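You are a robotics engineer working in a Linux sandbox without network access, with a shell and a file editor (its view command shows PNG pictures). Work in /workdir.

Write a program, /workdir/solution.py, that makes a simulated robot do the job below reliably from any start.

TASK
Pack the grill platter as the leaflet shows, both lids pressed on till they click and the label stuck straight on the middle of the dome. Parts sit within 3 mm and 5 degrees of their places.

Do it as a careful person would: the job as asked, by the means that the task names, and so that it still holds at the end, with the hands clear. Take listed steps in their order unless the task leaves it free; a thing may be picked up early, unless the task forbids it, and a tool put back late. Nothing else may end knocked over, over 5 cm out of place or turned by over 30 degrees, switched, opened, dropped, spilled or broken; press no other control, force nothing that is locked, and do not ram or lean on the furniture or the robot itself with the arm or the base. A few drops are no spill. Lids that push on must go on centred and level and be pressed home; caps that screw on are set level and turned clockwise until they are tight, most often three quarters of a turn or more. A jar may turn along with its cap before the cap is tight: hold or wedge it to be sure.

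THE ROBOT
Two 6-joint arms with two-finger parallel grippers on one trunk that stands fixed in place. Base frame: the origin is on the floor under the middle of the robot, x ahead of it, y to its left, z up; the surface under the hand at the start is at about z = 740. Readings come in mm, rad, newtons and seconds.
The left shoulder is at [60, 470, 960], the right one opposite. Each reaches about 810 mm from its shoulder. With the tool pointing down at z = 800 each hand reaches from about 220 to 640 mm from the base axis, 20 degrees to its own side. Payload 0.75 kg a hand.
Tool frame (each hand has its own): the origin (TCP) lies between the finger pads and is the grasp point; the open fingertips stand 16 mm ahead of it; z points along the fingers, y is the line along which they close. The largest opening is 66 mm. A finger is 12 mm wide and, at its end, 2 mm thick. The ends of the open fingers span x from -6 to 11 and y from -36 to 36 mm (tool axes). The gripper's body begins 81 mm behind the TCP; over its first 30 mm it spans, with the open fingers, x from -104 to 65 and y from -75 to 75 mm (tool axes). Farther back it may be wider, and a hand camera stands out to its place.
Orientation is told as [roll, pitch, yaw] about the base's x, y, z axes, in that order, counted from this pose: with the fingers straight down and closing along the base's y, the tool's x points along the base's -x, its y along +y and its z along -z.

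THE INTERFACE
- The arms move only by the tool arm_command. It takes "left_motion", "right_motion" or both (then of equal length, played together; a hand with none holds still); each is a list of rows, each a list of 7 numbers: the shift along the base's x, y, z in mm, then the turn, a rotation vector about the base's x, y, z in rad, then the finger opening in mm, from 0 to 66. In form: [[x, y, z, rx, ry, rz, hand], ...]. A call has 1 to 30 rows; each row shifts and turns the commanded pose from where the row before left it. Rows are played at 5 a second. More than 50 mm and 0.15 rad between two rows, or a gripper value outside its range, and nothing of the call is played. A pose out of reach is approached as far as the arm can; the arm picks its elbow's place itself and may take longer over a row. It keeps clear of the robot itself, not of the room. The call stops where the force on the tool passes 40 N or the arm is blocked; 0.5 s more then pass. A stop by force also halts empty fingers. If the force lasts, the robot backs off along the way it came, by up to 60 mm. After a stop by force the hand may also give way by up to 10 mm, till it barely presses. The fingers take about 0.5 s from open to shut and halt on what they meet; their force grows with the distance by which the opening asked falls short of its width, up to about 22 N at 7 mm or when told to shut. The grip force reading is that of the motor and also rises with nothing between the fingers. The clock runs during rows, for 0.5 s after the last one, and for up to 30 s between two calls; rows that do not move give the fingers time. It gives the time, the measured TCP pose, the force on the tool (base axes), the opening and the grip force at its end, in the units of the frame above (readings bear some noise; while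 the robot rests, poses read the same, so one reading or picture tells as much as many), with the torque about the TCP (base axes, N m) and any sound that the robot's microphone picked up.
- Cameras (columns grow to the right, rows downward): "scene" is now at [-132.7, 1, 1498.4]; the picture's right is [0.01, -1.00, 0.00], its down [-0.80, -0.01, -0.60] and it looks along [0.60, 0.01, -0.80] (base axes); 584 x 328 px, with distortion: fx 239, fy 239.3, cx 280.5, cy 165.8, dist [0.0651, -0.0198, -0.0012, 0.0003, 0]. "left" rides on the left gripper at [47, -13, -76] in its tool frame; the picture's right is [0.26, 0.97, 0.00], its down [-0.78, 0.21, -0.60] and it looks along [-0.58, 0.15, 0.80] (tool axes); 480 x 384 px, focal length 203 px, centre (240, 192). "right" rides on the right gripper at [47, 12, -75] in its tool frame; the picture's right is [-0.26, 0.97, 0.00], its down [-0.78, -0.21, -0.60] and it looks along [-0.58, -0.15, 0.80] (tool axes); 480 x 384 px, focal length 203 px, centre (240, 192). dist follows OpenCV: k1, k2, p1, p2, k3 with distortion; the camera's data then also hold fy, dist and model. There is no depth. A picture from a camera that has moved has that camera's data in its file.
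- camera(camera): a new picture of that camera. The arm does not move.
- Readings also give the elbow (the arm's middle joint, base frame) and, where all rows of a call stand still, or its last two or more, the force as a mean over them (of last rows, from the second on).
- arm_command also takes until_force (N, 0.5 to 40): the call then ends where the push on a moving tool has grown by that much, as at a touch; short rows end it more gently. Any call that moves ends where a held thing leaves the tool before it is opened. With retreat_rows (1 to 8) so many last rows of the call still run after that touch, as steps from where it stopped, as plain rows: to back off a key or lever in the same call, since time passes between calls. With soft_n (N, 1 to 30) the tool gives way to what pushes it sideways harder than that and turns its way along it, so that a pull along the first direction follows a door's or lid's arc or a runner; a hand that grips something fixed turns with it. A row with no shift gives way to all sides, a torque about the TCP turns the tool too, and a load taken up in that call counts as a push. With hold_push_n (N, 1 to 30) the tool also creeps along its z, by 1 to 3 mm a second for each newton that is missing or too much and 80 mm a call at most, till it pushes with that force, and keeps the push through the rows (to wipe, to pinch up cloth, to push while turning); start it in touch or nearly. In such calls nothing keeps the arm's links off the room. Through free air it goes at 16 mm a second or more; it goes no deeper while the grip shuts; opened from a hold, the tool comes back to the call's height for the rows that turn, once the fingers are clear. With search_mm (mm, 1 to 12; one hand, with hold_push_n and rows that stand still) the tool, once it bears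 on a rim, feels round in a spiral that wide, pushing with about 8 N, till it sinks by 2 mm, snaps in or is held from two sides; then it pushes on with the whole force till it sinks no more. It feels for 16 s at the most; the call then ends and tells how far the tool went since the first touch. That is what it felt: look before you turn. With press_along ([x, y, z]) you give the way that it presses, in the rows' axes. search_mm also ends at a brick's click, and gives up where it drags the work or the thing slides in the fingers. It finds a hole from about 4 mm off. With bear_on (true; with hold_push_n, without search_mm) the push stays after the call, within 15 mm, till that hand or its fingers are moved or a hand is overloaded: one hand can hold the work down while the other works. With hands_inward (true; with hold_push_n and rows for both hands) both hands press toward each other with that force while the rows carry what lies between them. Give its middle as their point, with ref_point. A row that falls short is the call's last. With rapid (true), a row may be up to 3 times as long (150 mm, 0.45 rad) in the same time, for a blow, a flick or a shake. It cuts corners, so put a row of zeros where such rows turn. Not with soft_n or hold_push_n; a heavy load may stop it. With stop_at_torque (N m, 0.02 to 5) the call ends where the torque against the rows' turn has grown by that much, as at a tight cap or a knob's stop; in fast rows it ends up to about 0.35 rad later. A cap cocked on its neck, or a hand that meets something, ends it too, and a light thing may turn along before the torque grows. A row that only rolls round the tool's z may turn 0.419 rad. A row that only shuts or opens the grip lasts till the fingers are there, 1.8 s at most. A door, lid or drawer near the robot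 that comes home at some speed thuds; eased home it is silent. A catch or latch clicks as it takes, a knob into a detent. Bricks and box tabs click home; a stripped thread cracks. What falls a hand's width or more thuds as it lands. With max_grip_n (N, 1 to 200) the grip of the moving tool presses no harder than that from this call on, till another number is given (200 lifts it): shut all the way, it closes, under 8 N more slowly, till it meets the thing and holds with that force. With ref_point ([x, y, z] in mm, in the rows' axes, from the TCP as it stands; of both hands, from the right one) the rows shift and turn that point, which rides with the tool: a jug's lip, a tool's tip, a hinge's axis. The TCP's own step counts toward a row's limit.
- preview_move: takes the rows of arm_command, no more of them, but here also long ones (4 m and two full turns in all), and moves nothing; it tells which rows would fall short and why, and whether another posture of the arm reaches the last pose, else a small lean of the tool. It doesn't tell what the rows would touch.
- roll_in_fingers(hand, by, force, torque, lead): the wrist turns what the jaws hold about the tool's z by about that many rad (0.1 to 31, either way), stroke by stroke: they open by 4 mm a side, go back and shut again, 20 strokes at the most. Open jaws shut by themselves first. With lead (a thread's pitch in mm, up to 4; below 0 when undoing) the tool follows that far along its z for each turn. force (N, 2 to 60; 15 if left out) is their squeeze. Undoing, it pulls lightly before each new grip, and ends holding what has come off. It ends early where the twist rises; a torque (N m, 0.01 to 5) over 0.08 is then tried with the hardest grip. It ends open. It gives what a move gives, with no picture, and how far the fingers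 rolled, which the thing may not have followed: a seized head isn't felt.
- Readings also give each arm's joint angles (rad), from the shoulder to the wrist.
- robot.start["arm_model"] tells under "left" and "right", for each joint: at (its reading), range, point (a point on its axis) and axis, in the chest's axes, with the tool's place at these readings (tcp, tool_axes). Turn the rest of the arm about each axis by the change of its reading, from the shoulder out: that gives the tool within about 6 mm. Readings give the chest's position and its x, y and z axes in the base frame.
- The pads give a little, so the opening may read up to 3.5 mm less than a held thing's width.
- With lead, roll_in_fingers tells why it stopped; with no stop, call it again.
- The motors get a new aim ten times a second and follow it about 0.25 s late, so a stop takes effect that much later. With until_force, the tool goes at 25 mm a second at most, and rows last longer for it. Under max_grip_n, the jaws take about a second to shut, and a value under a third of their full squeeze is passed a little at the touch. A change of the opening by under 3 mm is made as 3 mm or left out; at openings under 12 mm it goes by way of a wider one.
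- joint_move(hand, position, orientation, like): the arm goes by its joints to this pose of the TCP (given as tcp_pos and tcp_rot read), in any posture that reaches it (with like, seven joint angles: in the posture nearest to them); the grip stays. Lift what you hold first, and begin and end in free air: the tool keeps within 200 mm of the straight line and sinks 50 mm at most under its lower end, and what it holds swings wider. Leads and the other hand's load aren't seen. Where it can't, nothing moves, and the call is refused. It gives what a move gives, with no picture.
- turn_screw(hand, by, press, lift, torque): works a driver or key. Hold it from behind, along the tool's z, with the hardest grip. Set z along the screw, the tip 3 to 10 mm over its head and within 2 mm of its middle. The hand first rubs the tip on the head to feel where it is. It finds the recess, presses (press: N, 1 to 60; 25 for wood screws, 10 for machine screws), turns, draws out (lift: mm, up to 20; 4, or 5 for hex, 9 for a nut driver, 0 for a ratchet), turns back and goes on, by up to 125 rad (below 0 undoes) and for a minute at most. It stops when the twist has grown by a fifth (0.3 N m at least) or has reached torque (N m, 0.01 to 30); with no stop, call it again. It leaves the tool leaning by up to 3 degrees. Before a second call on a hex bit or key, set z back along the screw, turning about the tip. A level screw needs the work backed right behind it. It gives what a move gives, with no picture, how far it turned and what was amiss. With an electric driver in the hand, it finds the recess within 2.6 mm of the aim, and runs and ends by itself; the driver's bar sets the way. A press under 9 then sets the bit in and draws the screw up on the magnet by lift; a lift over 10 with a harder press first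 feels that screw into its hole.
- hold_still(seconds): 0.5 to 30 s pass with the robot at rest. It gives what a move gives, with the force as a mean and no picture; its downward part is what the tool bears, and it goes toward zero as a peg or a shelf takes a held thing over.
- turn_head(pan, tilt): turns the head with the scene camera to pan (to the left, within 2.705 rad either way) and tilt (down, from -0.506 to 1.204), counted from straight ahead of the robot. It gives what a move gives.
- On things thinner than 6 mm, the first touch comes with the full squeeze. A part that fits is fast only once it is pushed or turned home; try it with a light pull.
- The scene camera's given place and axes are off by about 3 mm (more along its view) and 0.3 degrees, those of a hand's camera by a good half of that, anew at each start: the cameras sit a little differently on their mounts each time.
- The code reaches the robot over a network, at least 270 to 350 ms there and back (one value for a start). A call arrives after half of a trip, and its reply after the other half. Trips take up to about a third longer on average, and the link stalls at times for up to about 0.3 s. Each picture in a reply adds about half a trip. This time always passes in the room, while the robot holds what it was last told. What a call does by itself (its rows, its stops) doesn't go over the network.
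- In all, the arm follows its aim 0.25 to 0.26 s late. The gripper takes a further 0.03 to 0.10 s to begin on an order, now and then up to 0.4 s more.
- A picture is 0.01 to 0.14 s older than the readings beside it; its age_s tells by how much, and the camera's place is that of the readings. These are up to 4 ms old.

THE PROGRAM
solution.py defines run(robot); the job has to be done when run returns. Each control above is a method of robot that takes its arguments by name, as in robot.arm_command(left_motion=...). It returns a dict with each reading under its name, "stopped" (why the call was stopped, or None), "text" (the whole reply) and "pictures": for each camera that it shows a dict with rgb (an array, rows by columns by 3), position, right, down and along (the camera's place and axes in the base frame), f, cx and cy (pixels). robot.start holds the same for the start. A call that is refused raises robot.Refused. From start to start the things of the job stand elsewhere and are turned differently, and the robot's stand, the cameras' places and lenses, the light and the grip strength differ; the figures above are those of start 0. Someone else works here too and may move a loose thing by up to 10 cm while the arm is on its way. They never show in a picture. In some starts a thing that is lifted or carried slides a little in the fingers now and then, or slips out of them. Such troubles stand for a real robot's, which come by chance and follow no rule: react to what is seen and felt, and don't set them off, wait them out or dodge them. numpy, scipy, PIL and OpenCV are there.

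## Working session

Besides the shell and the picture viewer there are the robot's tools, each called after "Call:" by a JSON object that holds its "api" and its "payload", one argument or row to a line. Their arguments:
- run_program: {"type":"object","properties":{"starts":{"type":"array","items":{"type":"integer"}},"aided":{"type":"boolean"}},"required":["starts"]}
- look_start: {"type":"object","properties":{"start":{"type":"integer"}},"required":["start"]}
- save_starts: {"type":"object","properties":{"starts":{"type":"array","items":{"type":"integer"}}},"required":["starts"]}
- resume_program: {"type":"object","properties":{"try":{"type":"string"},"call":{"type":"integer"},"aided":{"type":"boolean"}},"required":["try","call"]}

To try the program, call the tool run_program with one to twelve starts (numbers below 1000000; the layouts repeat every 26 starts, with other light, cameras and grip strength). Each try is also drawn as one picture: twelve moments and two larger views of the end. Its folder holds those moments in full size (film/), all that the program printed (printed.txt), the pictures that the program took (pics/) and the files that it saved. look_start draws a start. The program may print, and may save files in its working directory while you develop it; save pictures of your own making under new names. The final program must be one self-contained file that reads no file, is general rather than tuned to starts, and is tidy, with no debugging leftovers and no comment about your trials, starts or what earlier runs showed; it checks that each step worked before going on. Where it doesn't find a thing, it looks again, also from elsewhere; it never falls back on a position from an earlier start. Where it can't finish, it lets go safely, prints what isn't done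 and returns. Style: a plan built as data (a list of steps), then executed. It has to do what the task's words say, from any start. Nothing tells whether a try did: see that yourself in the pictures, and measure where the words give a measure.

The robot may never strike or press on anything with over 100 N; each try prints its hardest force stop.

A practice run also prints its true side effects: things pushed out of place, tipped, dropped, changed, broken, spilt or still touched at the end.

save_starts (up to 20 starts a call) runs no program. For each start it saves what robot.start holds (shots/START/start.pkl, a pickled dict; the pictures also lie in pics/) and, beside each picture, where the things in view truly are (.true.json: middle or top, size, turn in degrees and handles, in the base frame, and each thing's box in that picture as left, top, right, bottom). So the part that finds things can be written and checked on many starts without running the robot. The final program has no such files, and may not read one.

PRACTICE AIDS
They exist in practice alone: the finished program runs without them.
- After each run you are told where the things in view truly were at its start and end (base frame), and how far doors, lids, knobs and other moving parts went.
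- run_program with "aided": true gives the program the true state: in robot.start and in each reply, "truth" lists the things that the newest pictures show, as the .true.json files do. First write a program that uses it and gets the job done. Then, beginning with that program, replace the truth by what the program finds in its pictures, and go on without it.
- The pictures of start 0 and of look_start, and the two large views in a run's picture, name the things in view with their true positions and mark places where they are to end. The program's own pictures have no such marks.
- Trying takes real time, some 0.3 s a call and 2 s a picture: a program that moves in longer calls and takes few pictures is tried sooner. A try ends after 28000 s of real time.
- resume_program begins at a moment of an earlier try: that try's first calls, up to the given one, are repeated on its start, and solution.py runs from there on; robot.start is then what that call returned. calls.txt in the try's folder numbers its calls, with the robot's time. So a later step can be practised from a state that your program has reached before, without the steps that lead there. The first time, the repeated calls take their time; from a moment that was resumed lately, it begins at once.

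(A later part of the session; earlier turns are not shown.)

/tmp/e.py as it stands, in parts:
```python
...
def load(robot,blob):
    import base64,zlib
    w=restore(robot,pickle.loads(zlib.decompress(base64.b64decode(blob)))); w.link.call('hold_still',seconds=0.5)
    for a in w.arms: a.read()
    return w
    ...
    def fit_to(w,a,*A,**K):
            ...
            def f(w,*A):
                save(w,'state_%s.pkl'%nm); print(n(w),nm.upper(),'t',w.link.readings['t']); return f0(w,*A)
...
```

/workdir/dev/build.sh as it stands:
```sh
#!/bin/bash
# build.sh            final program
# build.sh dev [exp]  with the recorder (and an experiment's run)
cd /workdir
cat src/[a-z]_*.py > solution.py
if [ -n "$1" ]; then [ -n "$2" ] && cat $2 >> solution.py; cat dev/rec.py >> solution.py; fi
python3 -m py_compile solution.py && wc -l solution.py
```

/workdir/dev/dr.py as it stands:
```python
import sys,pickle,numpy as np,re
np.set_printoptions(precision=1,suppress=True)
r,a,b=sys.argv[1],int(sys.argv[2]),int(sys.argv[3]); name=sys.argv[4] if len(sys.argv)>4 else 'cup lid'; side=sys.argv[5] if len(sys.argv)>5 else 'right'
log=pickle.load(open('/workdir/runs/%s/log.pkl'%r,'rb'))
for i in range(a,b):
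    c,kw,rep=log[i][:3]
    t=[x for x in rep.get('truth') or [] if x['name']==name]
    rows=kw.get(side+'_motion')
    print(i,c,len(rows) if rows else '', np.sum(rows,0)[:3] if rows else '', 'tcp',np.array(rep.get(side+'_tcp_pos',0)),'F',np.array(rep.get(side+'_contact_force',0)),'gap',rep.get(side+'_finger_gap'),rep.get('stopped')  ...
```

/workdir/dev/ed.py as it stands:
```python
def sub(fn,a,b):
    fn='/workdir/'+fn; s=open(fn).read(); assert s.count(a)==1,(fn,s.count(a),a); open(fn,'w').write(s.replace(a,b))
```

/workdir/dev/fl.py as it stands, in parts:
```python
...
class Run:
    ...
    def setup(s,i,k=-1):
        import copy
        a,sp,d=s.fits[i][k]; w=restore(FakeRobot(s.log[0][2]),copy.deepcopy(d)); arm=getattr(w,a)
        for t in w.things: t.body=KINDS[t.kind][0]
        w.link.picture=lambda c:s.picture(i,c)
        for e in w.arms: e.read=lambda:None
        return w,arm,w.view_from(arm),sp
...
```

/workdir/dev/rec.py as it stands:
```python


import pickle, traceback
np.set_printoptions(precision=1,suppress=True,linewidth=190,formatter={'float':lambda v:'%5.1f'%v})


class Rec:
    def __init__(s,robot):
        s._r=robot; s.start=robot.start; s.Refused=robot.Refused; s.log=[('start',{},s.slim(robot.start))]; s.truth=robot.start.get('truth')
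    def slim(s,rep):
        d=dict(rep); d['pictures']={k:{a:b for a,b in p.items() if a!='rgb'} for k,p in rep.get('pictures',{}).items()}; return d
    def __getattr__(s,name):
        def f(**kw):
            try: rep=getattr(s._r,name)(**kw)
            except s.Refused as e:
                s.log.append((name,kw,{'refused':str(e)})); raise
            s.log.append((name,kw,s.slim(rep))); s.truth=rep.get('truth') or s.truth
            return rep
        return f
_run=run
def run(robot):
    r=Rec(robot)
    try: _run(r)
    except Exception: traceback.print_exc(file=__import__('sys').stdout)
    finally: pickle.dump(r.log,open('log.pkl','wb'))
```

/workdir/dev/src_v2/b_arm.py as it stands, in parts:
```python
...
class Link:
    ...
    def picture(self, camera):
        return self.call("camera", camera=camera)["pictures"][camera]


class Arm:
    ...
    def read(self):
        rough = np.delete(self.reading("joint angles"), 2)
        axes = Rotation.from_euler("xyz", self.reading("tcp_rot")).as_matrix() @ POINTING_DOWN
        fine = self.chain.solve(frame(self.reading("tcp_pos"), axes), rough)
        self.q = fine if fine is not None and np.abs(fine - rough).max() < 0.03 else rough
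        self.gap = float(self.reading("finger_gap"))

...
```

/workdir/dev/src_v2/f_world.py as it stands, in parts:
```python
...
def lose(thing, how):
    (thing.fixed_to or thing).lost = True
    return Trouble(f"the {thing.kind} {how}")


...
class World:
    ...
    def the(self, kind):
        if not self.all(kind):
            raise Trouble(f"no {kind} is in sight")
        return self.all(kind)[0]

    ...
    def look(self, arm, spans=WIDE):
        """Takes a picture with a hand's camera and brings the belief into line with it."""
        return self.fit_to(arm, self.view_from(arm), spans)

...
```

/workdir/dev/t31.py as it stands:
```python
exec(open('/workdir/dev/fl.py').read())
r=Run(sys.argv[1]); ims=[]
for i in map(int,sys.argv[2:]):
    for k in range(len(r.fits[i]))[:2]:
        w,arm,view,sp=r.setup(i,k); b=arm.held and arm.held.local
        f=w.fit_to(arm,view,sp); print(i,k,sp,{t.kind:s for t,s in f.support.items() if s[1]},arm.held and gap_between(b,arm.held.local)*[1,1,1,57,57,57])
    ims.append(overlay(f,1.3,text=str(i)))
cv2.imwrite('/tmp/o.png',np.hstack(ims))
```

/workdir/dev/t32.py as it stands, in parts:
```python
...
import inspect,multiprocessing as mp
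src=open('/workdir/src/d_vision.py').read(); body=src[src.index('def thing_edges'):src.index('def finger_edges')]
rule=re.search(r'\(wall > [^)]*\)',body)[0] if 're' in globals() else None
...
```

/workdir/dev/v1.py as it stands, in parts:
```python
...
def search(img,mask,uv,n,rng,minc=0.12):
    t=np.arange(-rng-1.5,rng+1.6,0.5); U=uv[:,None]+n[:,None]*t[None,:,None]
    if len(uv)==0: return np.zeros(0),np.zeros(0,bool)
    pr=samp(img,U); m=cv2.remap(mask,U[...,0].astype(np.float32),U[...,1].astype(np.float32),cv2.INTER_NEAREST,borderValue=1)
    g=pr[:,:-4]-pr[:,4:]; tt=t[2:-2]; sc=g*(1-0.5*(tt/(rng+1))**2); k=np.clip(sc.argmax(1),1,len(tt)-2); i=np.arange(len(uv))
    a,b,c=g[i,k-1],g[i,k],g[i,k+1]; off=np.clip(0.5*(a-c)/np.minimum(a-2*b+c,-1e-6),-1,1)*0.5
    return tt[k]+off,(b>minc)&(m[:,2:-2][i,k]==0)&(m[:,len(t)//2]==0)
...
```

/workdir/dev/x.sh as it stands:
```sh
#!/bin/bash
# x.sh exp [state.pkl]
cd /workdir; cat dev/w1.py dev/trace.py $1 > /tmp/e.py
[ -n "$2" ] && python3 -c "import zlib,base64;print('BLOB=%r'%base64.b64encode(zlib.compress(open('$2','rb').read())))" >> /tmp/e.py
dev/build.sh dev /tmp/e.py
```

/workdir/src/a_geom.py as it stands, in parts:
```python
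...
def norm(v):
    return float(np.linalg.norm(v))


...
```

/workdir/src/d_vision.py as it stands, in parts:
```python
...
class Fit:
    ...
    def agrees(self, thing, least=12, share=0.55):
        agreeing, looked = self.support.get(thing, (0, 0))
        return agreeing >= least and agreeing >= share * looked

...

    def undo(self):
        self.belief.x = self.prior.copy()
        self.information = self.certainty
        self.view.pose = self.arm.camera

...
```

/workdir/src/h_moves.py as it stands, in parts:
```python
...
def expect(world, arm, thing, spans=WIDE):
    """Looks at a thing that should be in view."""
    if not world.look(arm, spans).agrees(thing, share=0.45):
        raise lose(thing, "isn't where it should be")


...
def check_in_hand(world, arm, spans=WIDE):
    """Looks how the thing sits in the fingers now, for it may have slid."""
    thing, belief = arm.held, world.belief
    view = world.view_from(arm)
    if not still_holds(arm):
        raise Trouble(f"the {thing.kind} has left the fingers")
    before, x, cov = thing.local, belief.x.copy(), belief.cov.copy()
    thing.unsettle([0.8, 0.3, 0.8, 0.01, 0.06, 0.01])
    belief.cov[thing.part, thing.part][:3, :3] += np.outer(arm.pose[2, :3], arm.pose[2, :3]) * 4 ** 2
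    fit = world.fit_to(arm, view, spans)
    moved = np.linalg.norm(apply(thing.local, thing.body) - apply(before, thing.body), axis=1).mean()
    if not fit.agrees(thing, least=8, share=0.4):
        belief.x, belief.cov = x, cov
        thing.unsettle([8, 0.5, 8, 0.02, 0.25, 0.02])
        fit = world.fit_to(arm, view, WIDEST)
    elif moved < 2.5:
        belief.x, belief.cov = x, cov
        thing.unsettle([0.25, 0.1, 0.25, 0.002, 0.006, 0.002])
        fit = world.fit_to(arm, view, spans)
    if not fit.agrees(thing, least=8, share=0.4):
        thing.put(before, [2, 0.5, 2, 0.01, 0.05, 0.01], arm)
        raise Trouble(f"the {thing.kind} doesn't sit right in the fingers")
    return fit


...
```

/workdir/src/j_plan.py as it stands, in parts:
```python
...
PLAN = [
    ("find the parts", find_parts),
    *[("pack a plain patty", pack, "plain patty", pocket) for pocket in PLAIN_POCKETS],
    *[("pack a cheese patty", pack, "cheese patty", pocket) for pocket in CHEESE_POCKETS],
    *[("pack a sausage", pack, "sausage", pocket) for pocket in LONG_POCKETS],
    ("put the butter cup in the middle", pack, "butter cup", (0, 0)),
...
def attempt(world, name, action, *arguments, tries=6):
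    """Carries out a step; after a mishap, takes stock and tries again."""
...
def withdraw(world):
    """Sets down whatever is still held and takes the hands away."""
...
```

```bash
cd /workdir; export OMP_NUM_THREADS=1 OPENBLAS_NUM_THREADS=1; python3 dev/score.py 056 | cut -c1-200; awk '/STEP 14/{f=1} /STEP 15/{f=0} f' runs/056_start134/trace.txt | grep -v ' ease ' | cut -c1-175 | head -60
```

```text
056_start122 pla 0.9/0 0.3/0 1.1/1 | che 2.1/1 1.7/1 1.5/2 | beesau 0.7/1 1.0/1 0.7/1 1.1/0 | butcup 1.0/0@760 | cuplid 1.0/0@774 | clelid 0.0/0@789 | plalab 0.0/1@803
056_start126 pla 1.1/-1 0.3/-1 1.0/0 | che 1.0/0 1.1/-1 0.9/0 | beesau 0.7/-1 1.1/0 0.7/0 0.7/0 | butcup 1.4/0@760 | cuplid 1.4/0@774 | clelid 0.0/0@789 | plalab 1.0/0@803
056_start127 pla 1.1/0 0.6/-1 1.1/0 | che 1.8/1 2.2/0 1.5/0 | beesau 0.3/0 0.6/0 1.1/1 0.8/0 | butcup 1.0/0@760 | cuplid 1.0/0@774 | clelid 0.0/0@789 | plalab 1.0/0@803
056_start130 pla 0.3/0 0.8/0 1.0/-1 | che 1.6/0 2.1/1 0.3/1 | beesau 0.7/0 0.3/0 0.7/0 0.7/0 | butcup 1.0/0@760 | cuplid 1.0/0@774 | clelid 0.0/0@789 | plalab 1.4/0@803
056_start133 pla 0.8/2 1.7/0 0.6/-1 | che 1.2/0 1.5/0 0.6/1 | beesau 0.6/0 1.3/-1 1.1/0 0.7/0 | butcup 1.0/0@760 | cuplid 1.0/0@774 | clelid 0.0/0@789 | plalab 1.0/0@803
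056_start134 pla 1.6/-3 2.0/-1 1.0/0 | che 1.7/-4 1.2/0 1.5/1 | beesau 0.7/1 0.9/1 0.6/0 1.4/0 | butcup 1.4/0@760 | cuplid 1.4/0@774 | clelid 0.0/0@789 | plalab 2.0/1@803
056_start136 pla 1.5/0 1.7/1 2.7/3 | che 2.2/1 2.7/0 0.7/1 | beesau 0.8/0 0.5/0 2.0/1 0.9/0 | butcup 1.0/0@760 | cuplid 1.0/0@774 | clelid 0.0/0@789 | plalab 1.0/0@803
056_start139 pla 1.4/-1 1.4/-2 0.0/-1 | che 0.0/-1 1.4/1 1.0/-1 | beesau 1.8/-1 2.0/-1 0.5/0 1.0/-1 | butcup 1.0/0@760 | cuplid 1.0/0@774 | clelid 0.0/-1@789 | plalab 1.0/-1@803
363 STEP 14 close the dome t 885.7
363 PICK left dome [426.8 464.1 740.0] tilt 0 stretch 0.446
  368 look l [ -0.1  -0.3  -0.1] [ -0.1   0.0   0.1] 
TROUBLE the dome isn't where it should be
   374 found dome [425.8 457.1 740.0] 180 truth [ -0.8   8.9] z[740.0, 802.0] yaw -2 tilt 0
  376 look l [ -0.2   0.1  -0.3] [ -0.0   0.1   0.2] tra35/36
  378 look l [ -0.1   0.3  -0.1] [  0.1   0.0  -0.0] tra11/11
378 EXAMINED dome [439.6 464.3 740.0] tilt 0 mid [439.6 464.2 762.5] 0s truth [-14.6   1.7] z[740.0, 802.0] yaw -2 tilt 0
378 PICK left dome [439.6 464.3 740.0] tilt 0 stretch 0.468
  380 look l [  3.4  -0.2   1.3] [ -0.0  -0.8   0.0] dom75/93
  382 look l [  0.9  -0.1   0.1] [ -0.0  -0.2   0.0] dom87/101
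  387 look l [  0.0   0.0   0.0] [  0.0   0.0   0.0] 
  387 look l [  0.0   0.0   0.0] [  0.0   0.0   0.0] 
TROUBLE the dome doesn't sit right in the fingers
396 PICK left dome [433.5 465.6 740.0] tilt 0 stretch 0.457
  398 look l [ -0.0  -0.0  -0.2] [ -0.0  -0.1   0.0] dom90/99
  400 look l [ -1.4  -0.2  -1.0] [ -0.0   0.2  -0.0] dom63/147
TROUBLE the dome isn't where it should be
   407 found dome [482.4 531.5 740.0] 176 truth [ -1.4   4.5] z[740.0, 802.0] yaw -3 tilt 0
  409 look l [  0.0   0.0   0.0] [  0.0   0.0   0.0] 
  411 look l [  0.0   0.0   0.0] [  0.0   0.0   0.0] 
411 EXAMINED dome [481.5 529.4 740.0] tilt 0 mid [481.5 529.4 762.5] 0s truth [ -0.5   6.6] z[740.0, 802.0] yaw -3 tilt 0
411 PICK left dome [481.5 529.4 740.0] tilt 0 stretch 0.548
  413 look l [ -0.8  -0.2  -0.8] [ -0.1   0.2   0.0] dom113/133
  415 look l [  0.2  -0.2  -0.0] [ -0.1  -0.0   0.0] dom99/104
  422 look l [  0.0  -0.0   0.0] [  0.0  -0.0   0.0] dom28/36
  422 look l [  0.0  -0.0   0.0] [  0.0  -0.0   0.0] dom27/35
   held gap 22.4 [ -2.1   0.5   1.3] [ -0.8  -0.4  -0.8] truth [ -3.4   5.6] z[776.0, 838.0] yaw -3 tilt 0
  425 look l [  0.4  -0.2   0.0] [  0.1  -0.2  -0.2] tra58/58 cup92/92 dom94/119
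  425 look l [  0.4  -0.2   0.1] [  0.1  -0.2  -0.2] tra58/58 cup92/92 dom160/196
  427 look l [ -0.2   0.2   0.2] [ -0.0   0.1  -0.0] tra71/71 cup138/139 dom124/145
  427 look l [ -0.2   0.2   0.2] [ -0.0   0.1  -0.0] tra73/74 cup138/139 dom125/152
  428 look r [ -0.2  -0.2   0.6] [ -0.0   0.1  -0.1] tra171/172 lab86/99 cup19/19 dom169/238
  431 look l [  0.1   0.1  -0.2] [ -0.0   0.0   0.1] tra82/82 cup136/137 dom87/104
  431 look l [ -0.3   0.0  -0.2] [  0.1   0.1   0.1] tra82/82 cup136/137 dom128/156
  432 look r [ -0.3   0.0   0.0] [ -0.0   0.0   0.1] tra152/171 lab83/98 cup20/20 dom195/243
  439 look l [ -0.7   0.4   0.3] [  0.0   0.2   0.4] tra85/85 cup76/78 dom139/154
  440 look r [ -0.1  -0.0   0.4] [ -0.0  -0.0   0.1] tra171/171 lab87/98 cup17/18 dom211/231
440 SET dome off [  0.5  -1.1   0.3] truth [ -1.6   2.8] z[759.0, 821.0] yaw -87 tilt 0 | tray truth [ -0.1   1.7] 
440 PRESS_HOME t 1083.6
  443 look l [ -0.1  -0.0   0.4] [  0.2  -0.2   0.3] tra98/105 cup83/84 dom170/222
  445 look l [  0.6   0.0  -0.0] [ -0.1  -0.1   0.2] che83/154 sau7/26 cup81/81 dom110/151
    447 press 2 miss [  0.7  -1.0   1.0] F [ -8.5   6.1   1.6] clicks 1 
    448 press 5 miss [  0.1  -0.9   1.2] F [ -0.9   1.0  13.5] clicks 1 
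    449 press 8 miss [  0.1  -1.0   1.2] F [ -2.4   0.4  14.5] clicks 1 
    450 press 11 miss [  0.1  -1.1   1.3] F [  0.6  -0.5  18.7] clicks 1 
    451 press 14 miss [  0.5  -1.2   2.5] F [  2.6  -1.6  23.0] clicks 2 
```

```bash
cd /workdir; export OMP_NUM_THREADS=1 OPENBLAS_NUM_THREADS=1; sed -i 's/overlay(f,1.3,/overlay(f,min(1.3,3.0\/len(sys.argv[2:])),/' dev/t31.py; python3 dev/t31.py 056_start134 368 380 387; grep -n "def look\b" -A12 dev/trace.py | head -0; sed -n 8,22p dev/trace.py | cut -c1-220
```

```text
368 0 (12, 7, 4, 2.5, 2) {'dome': (6, 6)} None
380 0 (12, 7, 4, 2.5, 2) {'dome': (75, 93)} None
387 0 (12, 7, 4, 2.5, 2) {} [  0.0   0.0   0.0   0.0   0.0   0.0]
387 1 (30, 20, 12, 7, 4, 2.5, 2) {} [  0.0   0.0   0.0   0.0   0.0   0.0]
    g=globals()
    def n(w): return len(w.link.robot.log)-1
    fit0=World.fit_to
    def fit_to(w,a,*A,**K):
        pickle.dump((a.name,A[1],save(w,None)),_ff); _ff.flush()
        b=a.pose; f=fit0(w,a,*A,**K); d=gap_between(b,a.pose)
        out='%d look %s'%(n(w),a.name[0]); out+=' %s %s'%(d[:3],np.degrees(d[3:]))
        out+=' '+' '.join('%s%d/%d'%(t.kind[:3],*f.support[t]) for t in f.support if t and f.support[t][1]>=10 and (t is a.held or t.kind in('tray','dome','label','cup lid') or f.support[t][0]<.6*f.support[t][1]))
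        l=w.all('label')
        if l and l[0].origin is not None and l[0].holder is None:
            o=inv(w.the('dome').pose)@l[0].pose; t={KN.get(t['name']):t for t in w.link.robot.truth or []}
            out+=' LABEL %s %.1f tilt %.0f'%(apply(o,(42.5,0,0))[:2]-42.5*rot_z(yaw_of(o))[:2,0],np.degrees(yaw_of(o)),np.degrees(tilt_of(o)))+' '.join(str([t[k]['centre'],t[k]['yaw'],t[k]['foot_top_z'][1]]) for k in('la
        print(' ',out); return f
    World.fit_to=fit_to
    ease0=Arm.ease_to
```

View /tmp/o.png

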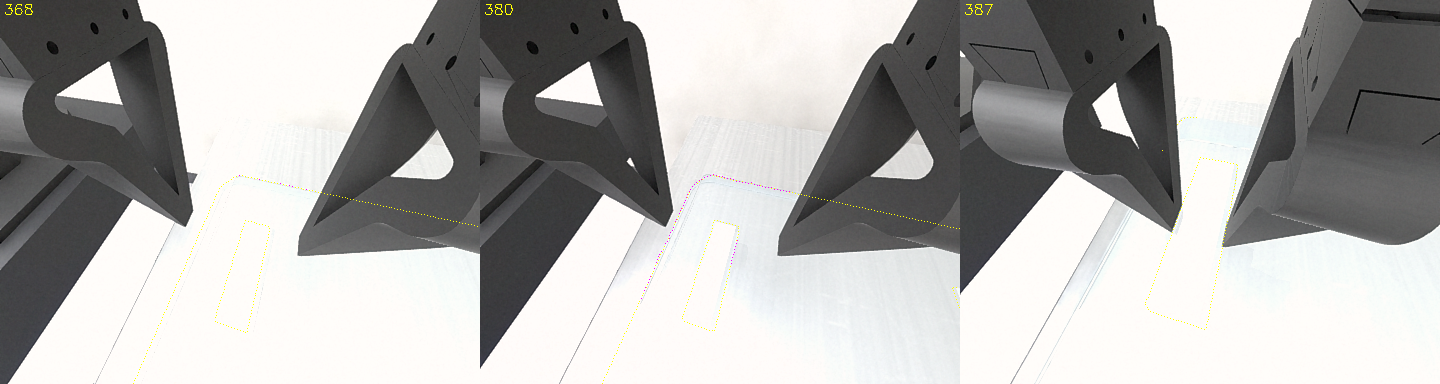

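```bash
cd /workdir; export OMP_NUM_THREADS=1 OPENBLAS_NUM_THREADS=1; cat > dev/t35.py <<'E'
exec(open('/workdir/dev/fl.py').read())
r=Run(sys.argv[1]); t=0
for i,(c,kw,rep) in enumerate(r.log):
    t=rep.get('t',t)
    if int(sys.argv[2])<=i<=int(sys.argv[3]) and (i,'left') in r.pics:
        im=cv2.imread(r.pics[i,'left']).astype(float).mean(2); print(i,c,'t',t,'sat %.2f'%(im>240).mean(),'mean %.0f'%im.mean(),'dark p10 %.0f'%np.percentile(im,10),'p25 %.0f'%np.percentile(im,25),{k:v for k,v in rep['pictures']['left'].items() if k in('age_s',)},np.round(rep['pictures']['left']['position']))
E
python3 dev/t35.py 056_start134 355 432; python3 - <<'E'
import glob,re
for d in sorted(glob.glob('/workdir/runs/0[345]*')):
    try: t=open(d+'/trace.txt').read()
    except: continue
    for m in re.findall(r'TROUBLE .*dome.*',t): print(d[14:],m[:70])
E
```

```text
359 camera t 869.9 sat 0.17 mean 132 dark p10 32 p25 43 {'age_s': 0.023} [409.0 209.0 957.0]
368 camera t 904.4 sat 0.57 mean 172 dark p10 45 p25 57 {'age_s': 0.017} [335.0 428.0 960.0]
376 camera t 928.4 sat 0.20 mean 157 dark p10 34 p25 51 {'age_s': 0.033} [318.0 504.0 974.0]
378 camera t 935.9 sat 0.45 mean 182 dark p10 48 p25 62 {'age_s': 0.035} [330.0 397.0 979.0]
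380 camera t 942.1 sat 0.37 mean 166 dark p10 39 p25 51 {'age_s': 0.023} [348.0 428.0 960.0]
382 camera t 945.4 sat 0.39 mean 171 dark p10 38 p25 52 {'age_s': 0.048} [343.0 427.0 920.0]
387 camera t 956.3 sat 0.51 mean 162 dark p10 44 p25 60 {'age_s': 0.029} [341.0 426.0 912.0]
398 camera t 981.8 sat 0.35 mean 164 dark p10 39 p25 51 {'age_s': 0.042} [340.0 427.0 961.0]
400 camera t 985.1 sat 0.21 mean 161 dark p10 35 p25 48 {'age_s': 0.027} [341.0 430.0 920.0]
409 camera t 1012.4 sat 0.19 mean 165 dark p10 39 p25 59 {'age_s': 0.03} [367.0 560.0 975.0]
411 camera t 1019.7 sat 0.61 mean 195 dark p10 51 p25 86 {'age_s': 0.039} [400.0 456.0 977.0]
413 camera t 1025.4 sat 0.36 mean 173 dark p10 38 p25 54 {'age_s': 0.035} [391.0 495.0 961.0]
415 camera t 1028.8 sat 0.48 mean 181 dark p10 41 p25 58 {'age_s': 0.037} [393.0 494.0 922.0]
422 camera t 1044.0 sat 0.40 mean 163 dark p10 42 p25 60 {'age_s': 0.032} [393.0 495.0 917.0]
425 camera t 1058.4 sat 0.19 mean 151 dark p10 48 p25 68 {'age_s': 0.018} [452.0 195.0 947.0]
427 camera t 1062.2 sat 0.23 mean 154 dark p10 51 p25 71 {'age_s': 0.021} [453.0 197.0 914.0]
431 camera t 1068.2 sat 0.21 mean 153 dark p10 50 p25 70 {'age_s': 0.035} [450.0 196.0 910.0]
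037_start15 TROUBLE the dome isn't where it should be
037_start15 TROUBLE not found: dome
037_start15 TROUBLE no hand can bring the dome to its place
037_start15 TROUBLE no hand can bring the dome to its place
037_start15 TROUBLE no hand can bring the dome to its place
041_start37 TROUBLE the dome isn't where it should be
041_start37 TROUBLE the dome isn't where it should be
041_start37 TROUBLE the dome isn't where it should be
041_start37 TROUBLE the dome isn't where it should be
041_start37 TROUBLE the dome isn't where it should be
041_start37 TROUBLE the dome isn't where it should be
042_start37 TROUBLE the dome isn't where it should be
042_start56 TROUBLE the dome can't be made out
042_start56 TROUBLE the dome let the fingers shut to 0 mm
042_start56 TROUBLE the dome let the fingers shut to 0 mm
042_start56 TROUBLE the dome let the fingers shut to 0 mm
042_start56 TROUBLE the dome let the fingers shut to 0 mm
056_start134 TROUBLE the dome isn't where it should be
056_start134 TROUBLE the dome doesn't sit right in the fingers
056_start134 TROUBLE the dome isn't where it should be
```

```bash
cd /workdir; export OMP_NUM_THREADS=1 OPENBLAS_NUM_THREADS=1; python3 - <<'E'
import sys; sys.path.insert(0,'dev')
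from ed import sub
sub('src/d_vision.py','''    def undo(self):
''','''    def glare_hides(self, thing):
        """Whether the picture is so washed out that it tells nothing of the clear dome."""
        washed_out = (self.view.maps["light"] > 2.35).mean() > 0.3
        return thing.colour == "clear" and washed_out and self.support.get(thing, (0, 0))[1] < 27

    def undo(self):
''')
sub('src/h_moves.py','''    if not world.look(arm, spans).agrees(thing, share=0.45):
        raise lose(thing, "isn't where it should be")
''','''    fit = world.look(arm, spans)
    if not fit.agrees(thing, share=0.45) and not fit.glare_hides(thing):
        raise lose(thing, "isn't where it should be")
''')
sub('src/h_moves.py','''    fit = world.fit_to(arm, view, spans)
    moved =''','''    fit = world.fit_to(arm, view, spans)
    if fit.glare_hides(thing):
        return fit
    moved =''')
E
cat > dev/t36.py <<'E'
exec(open('/workdir/dev/fl.py').read())
import re
for p in sys.argv[1:]:
  for d in sorted(glob.glob('/workdir/runs/%s*'%p)):
    tr=open(d+'/trace.txt').read(); m=re.search(r'^(\d+) STEP 14',tr,re.M)
    if not m: continue
    r=Run(d); o=[]
    for i in [i for i in sorted(r.fits) if i>=int(m[1])][:3]:
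        w,arm,view,sp=r.setup(i,0); f=w.fit_to(arm,view,sp); dm=w.the('dome')
        o.append('%d/%d s%.2f%s'%(*f.support.get(dm,(0,0)),(view.maps['light']>2.35).mean(),'G'*bool(f.glare_hides(dm))))
    print(d[14:],*o,sep=' | ')
E
python3 dev/t36.py 055 056 041_start37 042_start37; awk '/STEP 12/{f=1} /STEP 13/{f=0} f' runs/056_start133/trace.txt | grep -B10 -A1 TROUBLE | cut -c1-150
```

```text
055_start111 | 32/45 s0.04 | 197/201 s0.06 | 223/233 s0.16
055_start112 | 53/64 s0.00 | 190/194 s0.06 | 172/218 s0.00
055_start113 | 0/0 s0.05 | 176/184 s0.11 | 170/210 s0.16
055_start114 | 27/32 s0.03 | 190/197 s0.08 | 214/227 s0.07
055_start115 | 205/209 s0.12 | 182/224 s0.07 | 79/102 s0.10
055_start116 | 0/2 s0.06 | 167/193 s0.00 | 173/215 s0.00
055_start117 | 14/15 s0.02 | 188/199 s0.04 | 212/221 s0.06
055_start118 | 153/195 s0.10 | 172/222 s0.06 | 80/95 s0.14
055_start119 | 16/19 s0.00 | 156/198 s0.04 | 181/222 s0.06
055_start120 | 5/5 s0.01 | 188/195 s0.01 | 190/225 s0.01
055_start121 | 34/40 s0.00 | 187/192 s0.04 | 204/221 s0.06
056_start122 | 0/1 s0.06 | 178/196 s0.01 | 201/221 s0.01
056_start126 | 33/38 s0.00 | 162/196 s0.02 | 173/215 s0.04
056_start127 | 29/47 s0.00 | 167/194 s0.04 | 159/217 s0.04
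056_start130 | 14/23 s0.00 | 182/197 s0.11 | 162/199 s0.12
056_start133 | 0/2 s0.00 | 186/196 s0.04 | 176/215 s0.04
056_start134 | 9/9 s0.00 | 6/6 s0.57G | 0/0 s0.20
056_start136 | 11/19 s0.00 | 170/190 s0.04 | 178/215 s0.02
056_start139 | 0/0 s0.01 | 163/164 s0.13 | 178/197 s0.11
041_start37 | 11/11 s0.07 | 138/220 s0.16 | 116/132 s0.17
042_start37 | 165/209 s0.10 | 60/135 s0.13 | 85/108 s0.15
    329 press 2.5 miss [ -0.1   2.7   2.2] F [ -4.7  -5.4   6.7] clicks 0 
  332 look r [  0.4   0.7   0.8] [  0.0  -0.0  -0.1] tra30/118 fee46/86 dom48/76
   went [-79.2   2.2  -0.0] truth [ -8.0  -4.0] z[740.0, 751.0] yaw -89 tilt 0
332 PICK left cup lid [542.0 -27.0 739.9] tilt 37 stretch 0.937
  337 look l [ -0.6   0.2   1.4] [  0.1   0.1  -0.1] tra46/49 cup121/131
  339 look l [  0.9   0.6   0.3] [ -0.1  -0.1   0.2] tra26/36 cup133/141
    340 ease [  1.1   0.0 -18.1] -> [  0.5  -0.3   1.4] 0.4deg
    341 ease [  0.5  -0.3   1.4] -> [ -1.7   3.0  -3.6] 0.6deg
    342 ease [ -1.7   3.0  -3.6] -> [ -1.1   1.1  -2.8] 0.4deg
    343 ease [ -1.1   1.1  -2.8] -> [ -2.3   1.9  -4.3] 0.2deg
TROUBLE the cup lid didn't come between the fingers
   350 found cup lid [539.0 -24.5 740.0] 0 truth [ -5.0  -6.5] z[740.0, 751.0] yaw -89 tilt 0
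```

```bash
cd /workdir; cat dev/from.sh dev/from.py; cat > /tmp/g.py <<'E'
def run(robot):
    w=load(robot,BLOB)
    # test: wash out the hand's pictures while it is over the dome on the table
    pic0=w.link.picture
    def pic(c):
        p=pic0(c)
        if c=='left' and p['position'][1]>380: p=dict(p,rgb=np.clip(p['rgb']*1.25,0,255).astype(np.uint8))
        return p
    w.link.picture=pic
    print('done' if attempt(w,*PLAN[14],tries=3) else 'FAILED'); withdraw(w); w.link.picture('scene')
E
dev/x.sh /tmp/g.py runs/056_start134/state14.pkl
```

```text
#!/bin/bash
# from.sh state.pkl k0 [k1] [tries]
cd /workdir; (cat dev/from.py; echo "K0,K1,TRIES=$2,${3:-99},${4:-1}") > /tmp/f.py; dev/x.sh /tmp/f.py $1
python3 -c "import pickle;print('at',pickle.load(open('$1','rb')).get('at'))"
def run(robot):
    w=load(robot,BLOB); todo=PLAN[K0:K1]
    while todo and attempt(w,*todo[0],tries=TRIES): todo.pop(0)
    withdraw(w); w.link.picture('scene'); print('left',[s[0] for s in todo])
2480 solution.py
```

Call:
{"api": "resume_program", "payload": {
  "try": "056_start134",
  "call": 363,
  "aided": true
}}

```text
start 134: the program ran to its end; ended at 1006 s after 48 calls; force stops 0; side effects: none; picture: runs/057_start134/film.png
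truly, at the start (base frame, mm): platter tray middle [499.0, 105.0, 753.0], turned -86.0 degrees; plain patty middle [307.0, -180.0, 757.0], turned -87.0 degrees; cheese-topped patty middle [397.0, -176.0, 758.0], turned -87.0 degrees; plain patty middle [311.0, -265.0, 757.0], turned -87.0 degrees; cheese-topped patty middle [401.0, -260.0, 758.0], turned -87.0 degrees; plain patty middle [315.0, -350.0, 757.0], turned -87.0 degrees; cheese-topped patty middle [405.0, -345.0, 758.0], turned -87.0 degrees; beef sausage middle [279.0, 146.0, 759.0], turned -92.0 degrees; beef sausage middle [275.0, 6.0, 759.0], turned -92.0 degrees; beef sausage middle [329.0, 144.0, 759.0], turned -92.0 degrees; beef sausage middle [325.0, 4.0, 759.0], turned -92.0 degrees; butter cup middle [519.0, -142.0, 756.0], turned -85.0 degrees; platter label middle [696.0, -209.0, 815.0], turned -96.0 degrees; cup lid middle [616.0, -128.0, 745.0], turned -67.0 degrees; clear dome lid middle [425.0, 466.0, 771.0], turned -2.0 degrees; sausage board middle [302.0, 75.0, 744.0], turned -92.0 degrees
truly, at the end (base frame, mm): platter tray middle [497.0, 106.0, 753.0], turned -86.0 degrees; plain patty middle [559.0, 215.0, 753.0], turned -87.0 degrees; cheese-topped patty middle [489.0, 211.0, 754.0], turned -85.0 degrees; plain patty middle [420.0, 205.0, 753.0], turned -88.0 degrees; cheese-topped patty middle [573.0, 8.0, 754.0], turned 3.0 degrees; plain patty middle [505.0, 3.0, 753.0], turned 93.0 degrees; cheese-topped patty middle [434.0, -3.0, 754.0], turned -86.0 degrees; beef sausage middle [583.0, 110.0, 755.0], turned -86.0 degrees; beef sausage middle [548.0, 109.0, 755.0], turned -86.0 degrees; beef sausage middle [411.0, 100.0, 755.0], turned -86.0 degrees; beef sausage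 middle [446.0, 103.0, 755.0], turned -86.0 degrees; platter label middle [696.0, -209.0, 815.0], turned -96.0 degrees; cup lid middle [497.0, 107.0, 774.0], turned -67.0 degrees; clear dome lid middle [497.0, 106.0, 789.0], turned -86.0 degrees; patty board middle [356.0, -263.0, 744.0], turned -87.0 degrees
done
```

```bash
cd /workdir; grep -v ' ease ' runs/057_start134/trace.txt | cut -c1-130 | head -12; cat > dev/t37.py <<'E'
# when packed cheese patties turned against the tray (aided runs)
import sys,glob,pickle,re,numpy as np
def wrap(a,p): return (a+p/2)%p-p/2
for p in sys.argv[1:]:
  for d in sorted(glob.glob('/workdir/runs/%s*'%p)):
    log=pickle.load(open(d+'/log.pkl','rb')); st=[(int(m[1]),int(m[2])) for m in re.finditer(r'^(\d+) STEP (\d+)',open(d+'/trace.txt').read(),re.M)]
    last={}; o=[]
    for i,(c,kw,r) in enumerate(log):
        T=r.get('truth') or []; t=[x for x in T if x['name']=='platter tray']
        if not t or c!='camera': continue
        a=np.radians(t[0]['yaw']); R=np.array([[np.cos(a),np.sin(a)],[-np.sin(a),np.cos(a)]])
        for x in T:
            if x['name']=='cheese-topped patty' and x['centre'][2]<755.5:
                l=R@(np.array(x['centre'][:2])-t[0]['centre'][:2]); k=[j for j,q in enumerate([(-104,0),(104,70),(104,-70)]) if np.linalg.norm(l-q)<6]
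                if not k: continue
                y=wrap(x['yaw']-t[0]['yaw'],90); k=k[0]
                if k not in last:
                    last[k]=y
                    if abs(y)>=2: o.append('c%d set %d'%(k,y))
                elif abs(y-last[k])>=2: o.append('c%d @%d(s%d) %d->%d'%(k,i,[s for j,s in st if j<=i][-1],last[k],y)); last[k]=y
    if o: print(d.split('/')[-1],*o,sep='  ')
E
python3 dev/t37.py 055 056 044 042 041
```

```text
1 STEP 14 close the dome t 887.6
1 PICK left dome [426.8 464.1 740.0] tilt 0 stretch 0.446
  6 look l [  0.0   0.0   0.0] [  0.0   0.0   0.0] 
  8 look l [  0.7  -0.1   0.2] [ -0.0  -0.1   0.1] 
  14 look l [  0.0  -0.0   0.0] [ -0.0  -0.0   0.0] dom12/12
   held gap 22.8 [  0.3   0.2  -0.3] [ -0.7   0.4  -0.1] truth [ -6.3   2.3] z[775.0, 839.0] yaw -2 tilt 0
  17 look l [ -0.0   0.5  -0.6] [  0.2  -0.0  -0.1] tra58/58 cup97/97 dom110/115
  17 look l [ -0.0   0.6  -0.6] [  0.2  -0.0  -0.1] tra58/58 cup96/96 dom111/116
  19 look l [ -0.1  -0.1   0.2] [ -0.1   0.0  -0.1] tra72/72 che0/11 cup146/147 dom114/114
  19 look l [  0.0  -0.1   0.2] [ -0.1  -0.0  -0.1] tra70/70 che0/11 cup146/147 dom116/116
  20 look r [  0.4  -0.4   0.0] [ -0.0   0.1  -0.1] tra170/171 lab88/96 cup16/17 dom204/244
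  25 look l [  0.2  -0.2  -0.1] [ -0.2   0.0   0.2] tra82/82 cup143/144 dom115/116
055_start110  c0 set -2
055_start111  c2 set 2
055_start116  c0 set 3
055_start120  c2 set 3
056_start133  c2 set 4  c2 @201(s7) 4->1
056_start134  c0 @439(s14) 1->-5
042_start54  c2 @358(s10) 1->-1
042_start65  c0 set -2
041_start25  c2 set 2
041_start38  c2 set 2
041_start40  c2 @165(s4) -1->9  c1 set -4  c2 @288(s7) 9->-1
041_start42  c2 set 2
```

```bash
cd /workdir; python3 dev/dr.py 056_start134 427 441 'platter tray' left | cut -c1-150; awk '{n=$1+0} n>=428 && n<=440' runs/056_start134/trace.txt | grep ease | cut -c1-110; python3 - <<'E'
import pickle,numpy as np
log=pickle.load(open('/workdir/runs/056_start134/log.pkl','rb'))
for i in (359,425,432,439,440):
    print(i,[(x['name'][:6],x['centre'],x['yaw']) for x in log[i][2]['truth'] if x['name'] in('platter tray','clear dome lid') or ('patty' in x['name'] and x['centre'][1]>180)])
E
```

```text
427 camera   tcp 0 F 0 gap None  [([497.0, 106.0, 753.0], 0)] 
428 camera   tcp 0 F 0 gap None  [([497.0, 106.0, 753.0], 0)] 
429 arm_command 6 [-1.  -1.4  0.9] tcp [493.6 209.4 838.4] F [ 1.3 -0.5 -1.6] gap 22.4   
430 arm_command 6 [-0.4  0.3 -4.6] tcp [492.3 210.1 833.8] F [ 1.7 -1.  -0.3] gap 22.4   
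431 camera   tcp 0 F 0 gap None  [([497.0, 106.0, 753.0], 0)] 
432 camera   tcp 0 F 0 gap None  [([497.0, 106.0, 753.0], 0)] 
433 arm_command 7 [ 0.1 -0.6 -8.3] tcp [493.3 209.6 826.2] F [ 0.1  0.3 -0.4] gap 22.4   
434 arm_command 6 [-0.5  0.1  0.6] tcp [492.9 209.7 826.5] F [-2.4  1.2 -1.2] gap 22.4   
435 arm_command 6 [-0.4  0.1 -1.4] tcp [493.1 209.4 825.9] F [ 5.3 -2.   2.5] gap 22.4   
436 arm_command 6 [-0.2 -0.1  0.7] tcp [493.  209.4 826. ] F [ 3.5 -1.2  2.3] gap 22.4   
437 arm_command 2 [0. 0. 0.] tcp [492.5 209.1 825.9] F [ 3.2 -2.8 -0.1] gap 42.3   
438 arm_command 11 [-1.9 -0.1 69.9] tcp [490.3 208.5 894.7] F [-0.4  0.8 -1.8] gap 42.3   
439 camera   tcp 0 F 0 gap None  [([499.0, 106.0, 753.0], 0)] 
440 camera   tcp 0 F 0 gap None  [([499.0, 106.0, 753.0], 0)] 
    429 ease [ -4.1  -2.8   0.0] -> [ -0.6   0.5  -1.5] 0.4deg
    430 ease [ -0.6   0.5  -4.7] -> [ -0.5  -0.1  -0.3] 0.2deg
    433 ease [ -0.8  -0.3  -8.9] -> [ -1.5   0.4  -1.4] 0.3deg
    434 ease [ -1.5   0.4   0.0] -> [ -1.0   0.2  -0.2] 0.1deg
    435 ease [ -1.0   0.2  -1.6] -> [ -1.4   0.6  -1.1] 0.2deg
    436 ease [ -1.4   0.6   0.0] -> [ -1.2   0.7  -0.3] 0.3deg
359 [('platte', [497.0, 106.0, 753.0], -86.0), ('plain ', [559.0, 215.0, 753.0], -87.0), ('cheese', [489.0, 211.0, 754.0], -85.0), ('plain ', [420.0, 205.0, 753.0], -88.0), ('clear ', [425.0, 466.0, 771.0], -2.0)]
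425 [('platte', [497.0, 106.0, 753.0], -86.0), ('plain ', [559.0, 215.0, 753.0], -87.0), ('cheese', [489.0, 211.0, 754.0], -85.0), ('plain ', [420.0, 205.0, 753.0], -88.0), ('clear ', [500.0, 106.0, 833.0], -87.0)]
432 [('platte', [497.0, 106.0, 753.0], -86.0), ('plain ', [559.0, 215.0, 753.0], -87.0), ('cheese', [489.0, 211.0, 754.0], -85.0), ('plain ', [420.0, 205.0, 753.0], -88.0), ('clear ', [498.0, 107.0, 798.0], -86.0)]
439 [('platte', [499.0, 106.0, 753.0], -86.0), ('plain ', [564.0, 213.0, 753.0], -90.0), ('cheese', [494.0, 209.0, 754.0], -91.0), ('plain ', [422.0, 205.0, 753.0], -88.0), ('clear ', [498.0, 106.0, 790.0], -87.0)]
440 [('platte', [499.0, 106.0, 753.0], -86.0), ('plain ', [564.0, 213.0, 753.0], -90.0), ('cheese', [494.0, 209.0, 754.0], -91.0), ('plain ', [422.0, 205.0, 753.0], -88.0), ('clear ', [498.0, 106.0, 790.0], -87.0)]
```

```bash
cd /workdir; dev/build.sh; cp solution.py dev/final_v3.py; rm -rf dev/src_v3; cp -r src dev/src_v3; awk 'length>120' solution.py | wc -l; grep -n -i -E "truth|pickle|open\(|debug|trial|aided" solution.py; grep -n "^\s*#" solution.py | grep -v -- '-----' | cut -c1-150
```

```text
2333 solution.py
0
542:# Each kind: its convex body (origin under its middle) and the colour that sets it off.
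558:# The room that each kind takes, as rounded blocks: middle x, y, half sides, corner radius, top, wall if hollow.
577:# A finger, as two convex pieces, when shut; and its three edges that stand out in the hand's picture.
585:# The rest of the hand: the fingers' rail, a rear housing and the motor as x, y and z ranges, and the camera.
780:            # Clear plastic shows by its blue tinge, and by a step in brightness either way.
843:        # The lid's wall may be as green as its top or much darker: the two edges must not be taken for each other.
965:                        # All of an outline's edges may lie a little too far out or in.
1149:        # The clear dome shows by its two ribs, which are a little lighter than what lies round them.
1222:    # ---- looking
1314:    # ---- finding
1404:    # ---- getting about
1796:        # The fingertips are caught inside a rim: ease them in, lift them a little and open again.
```

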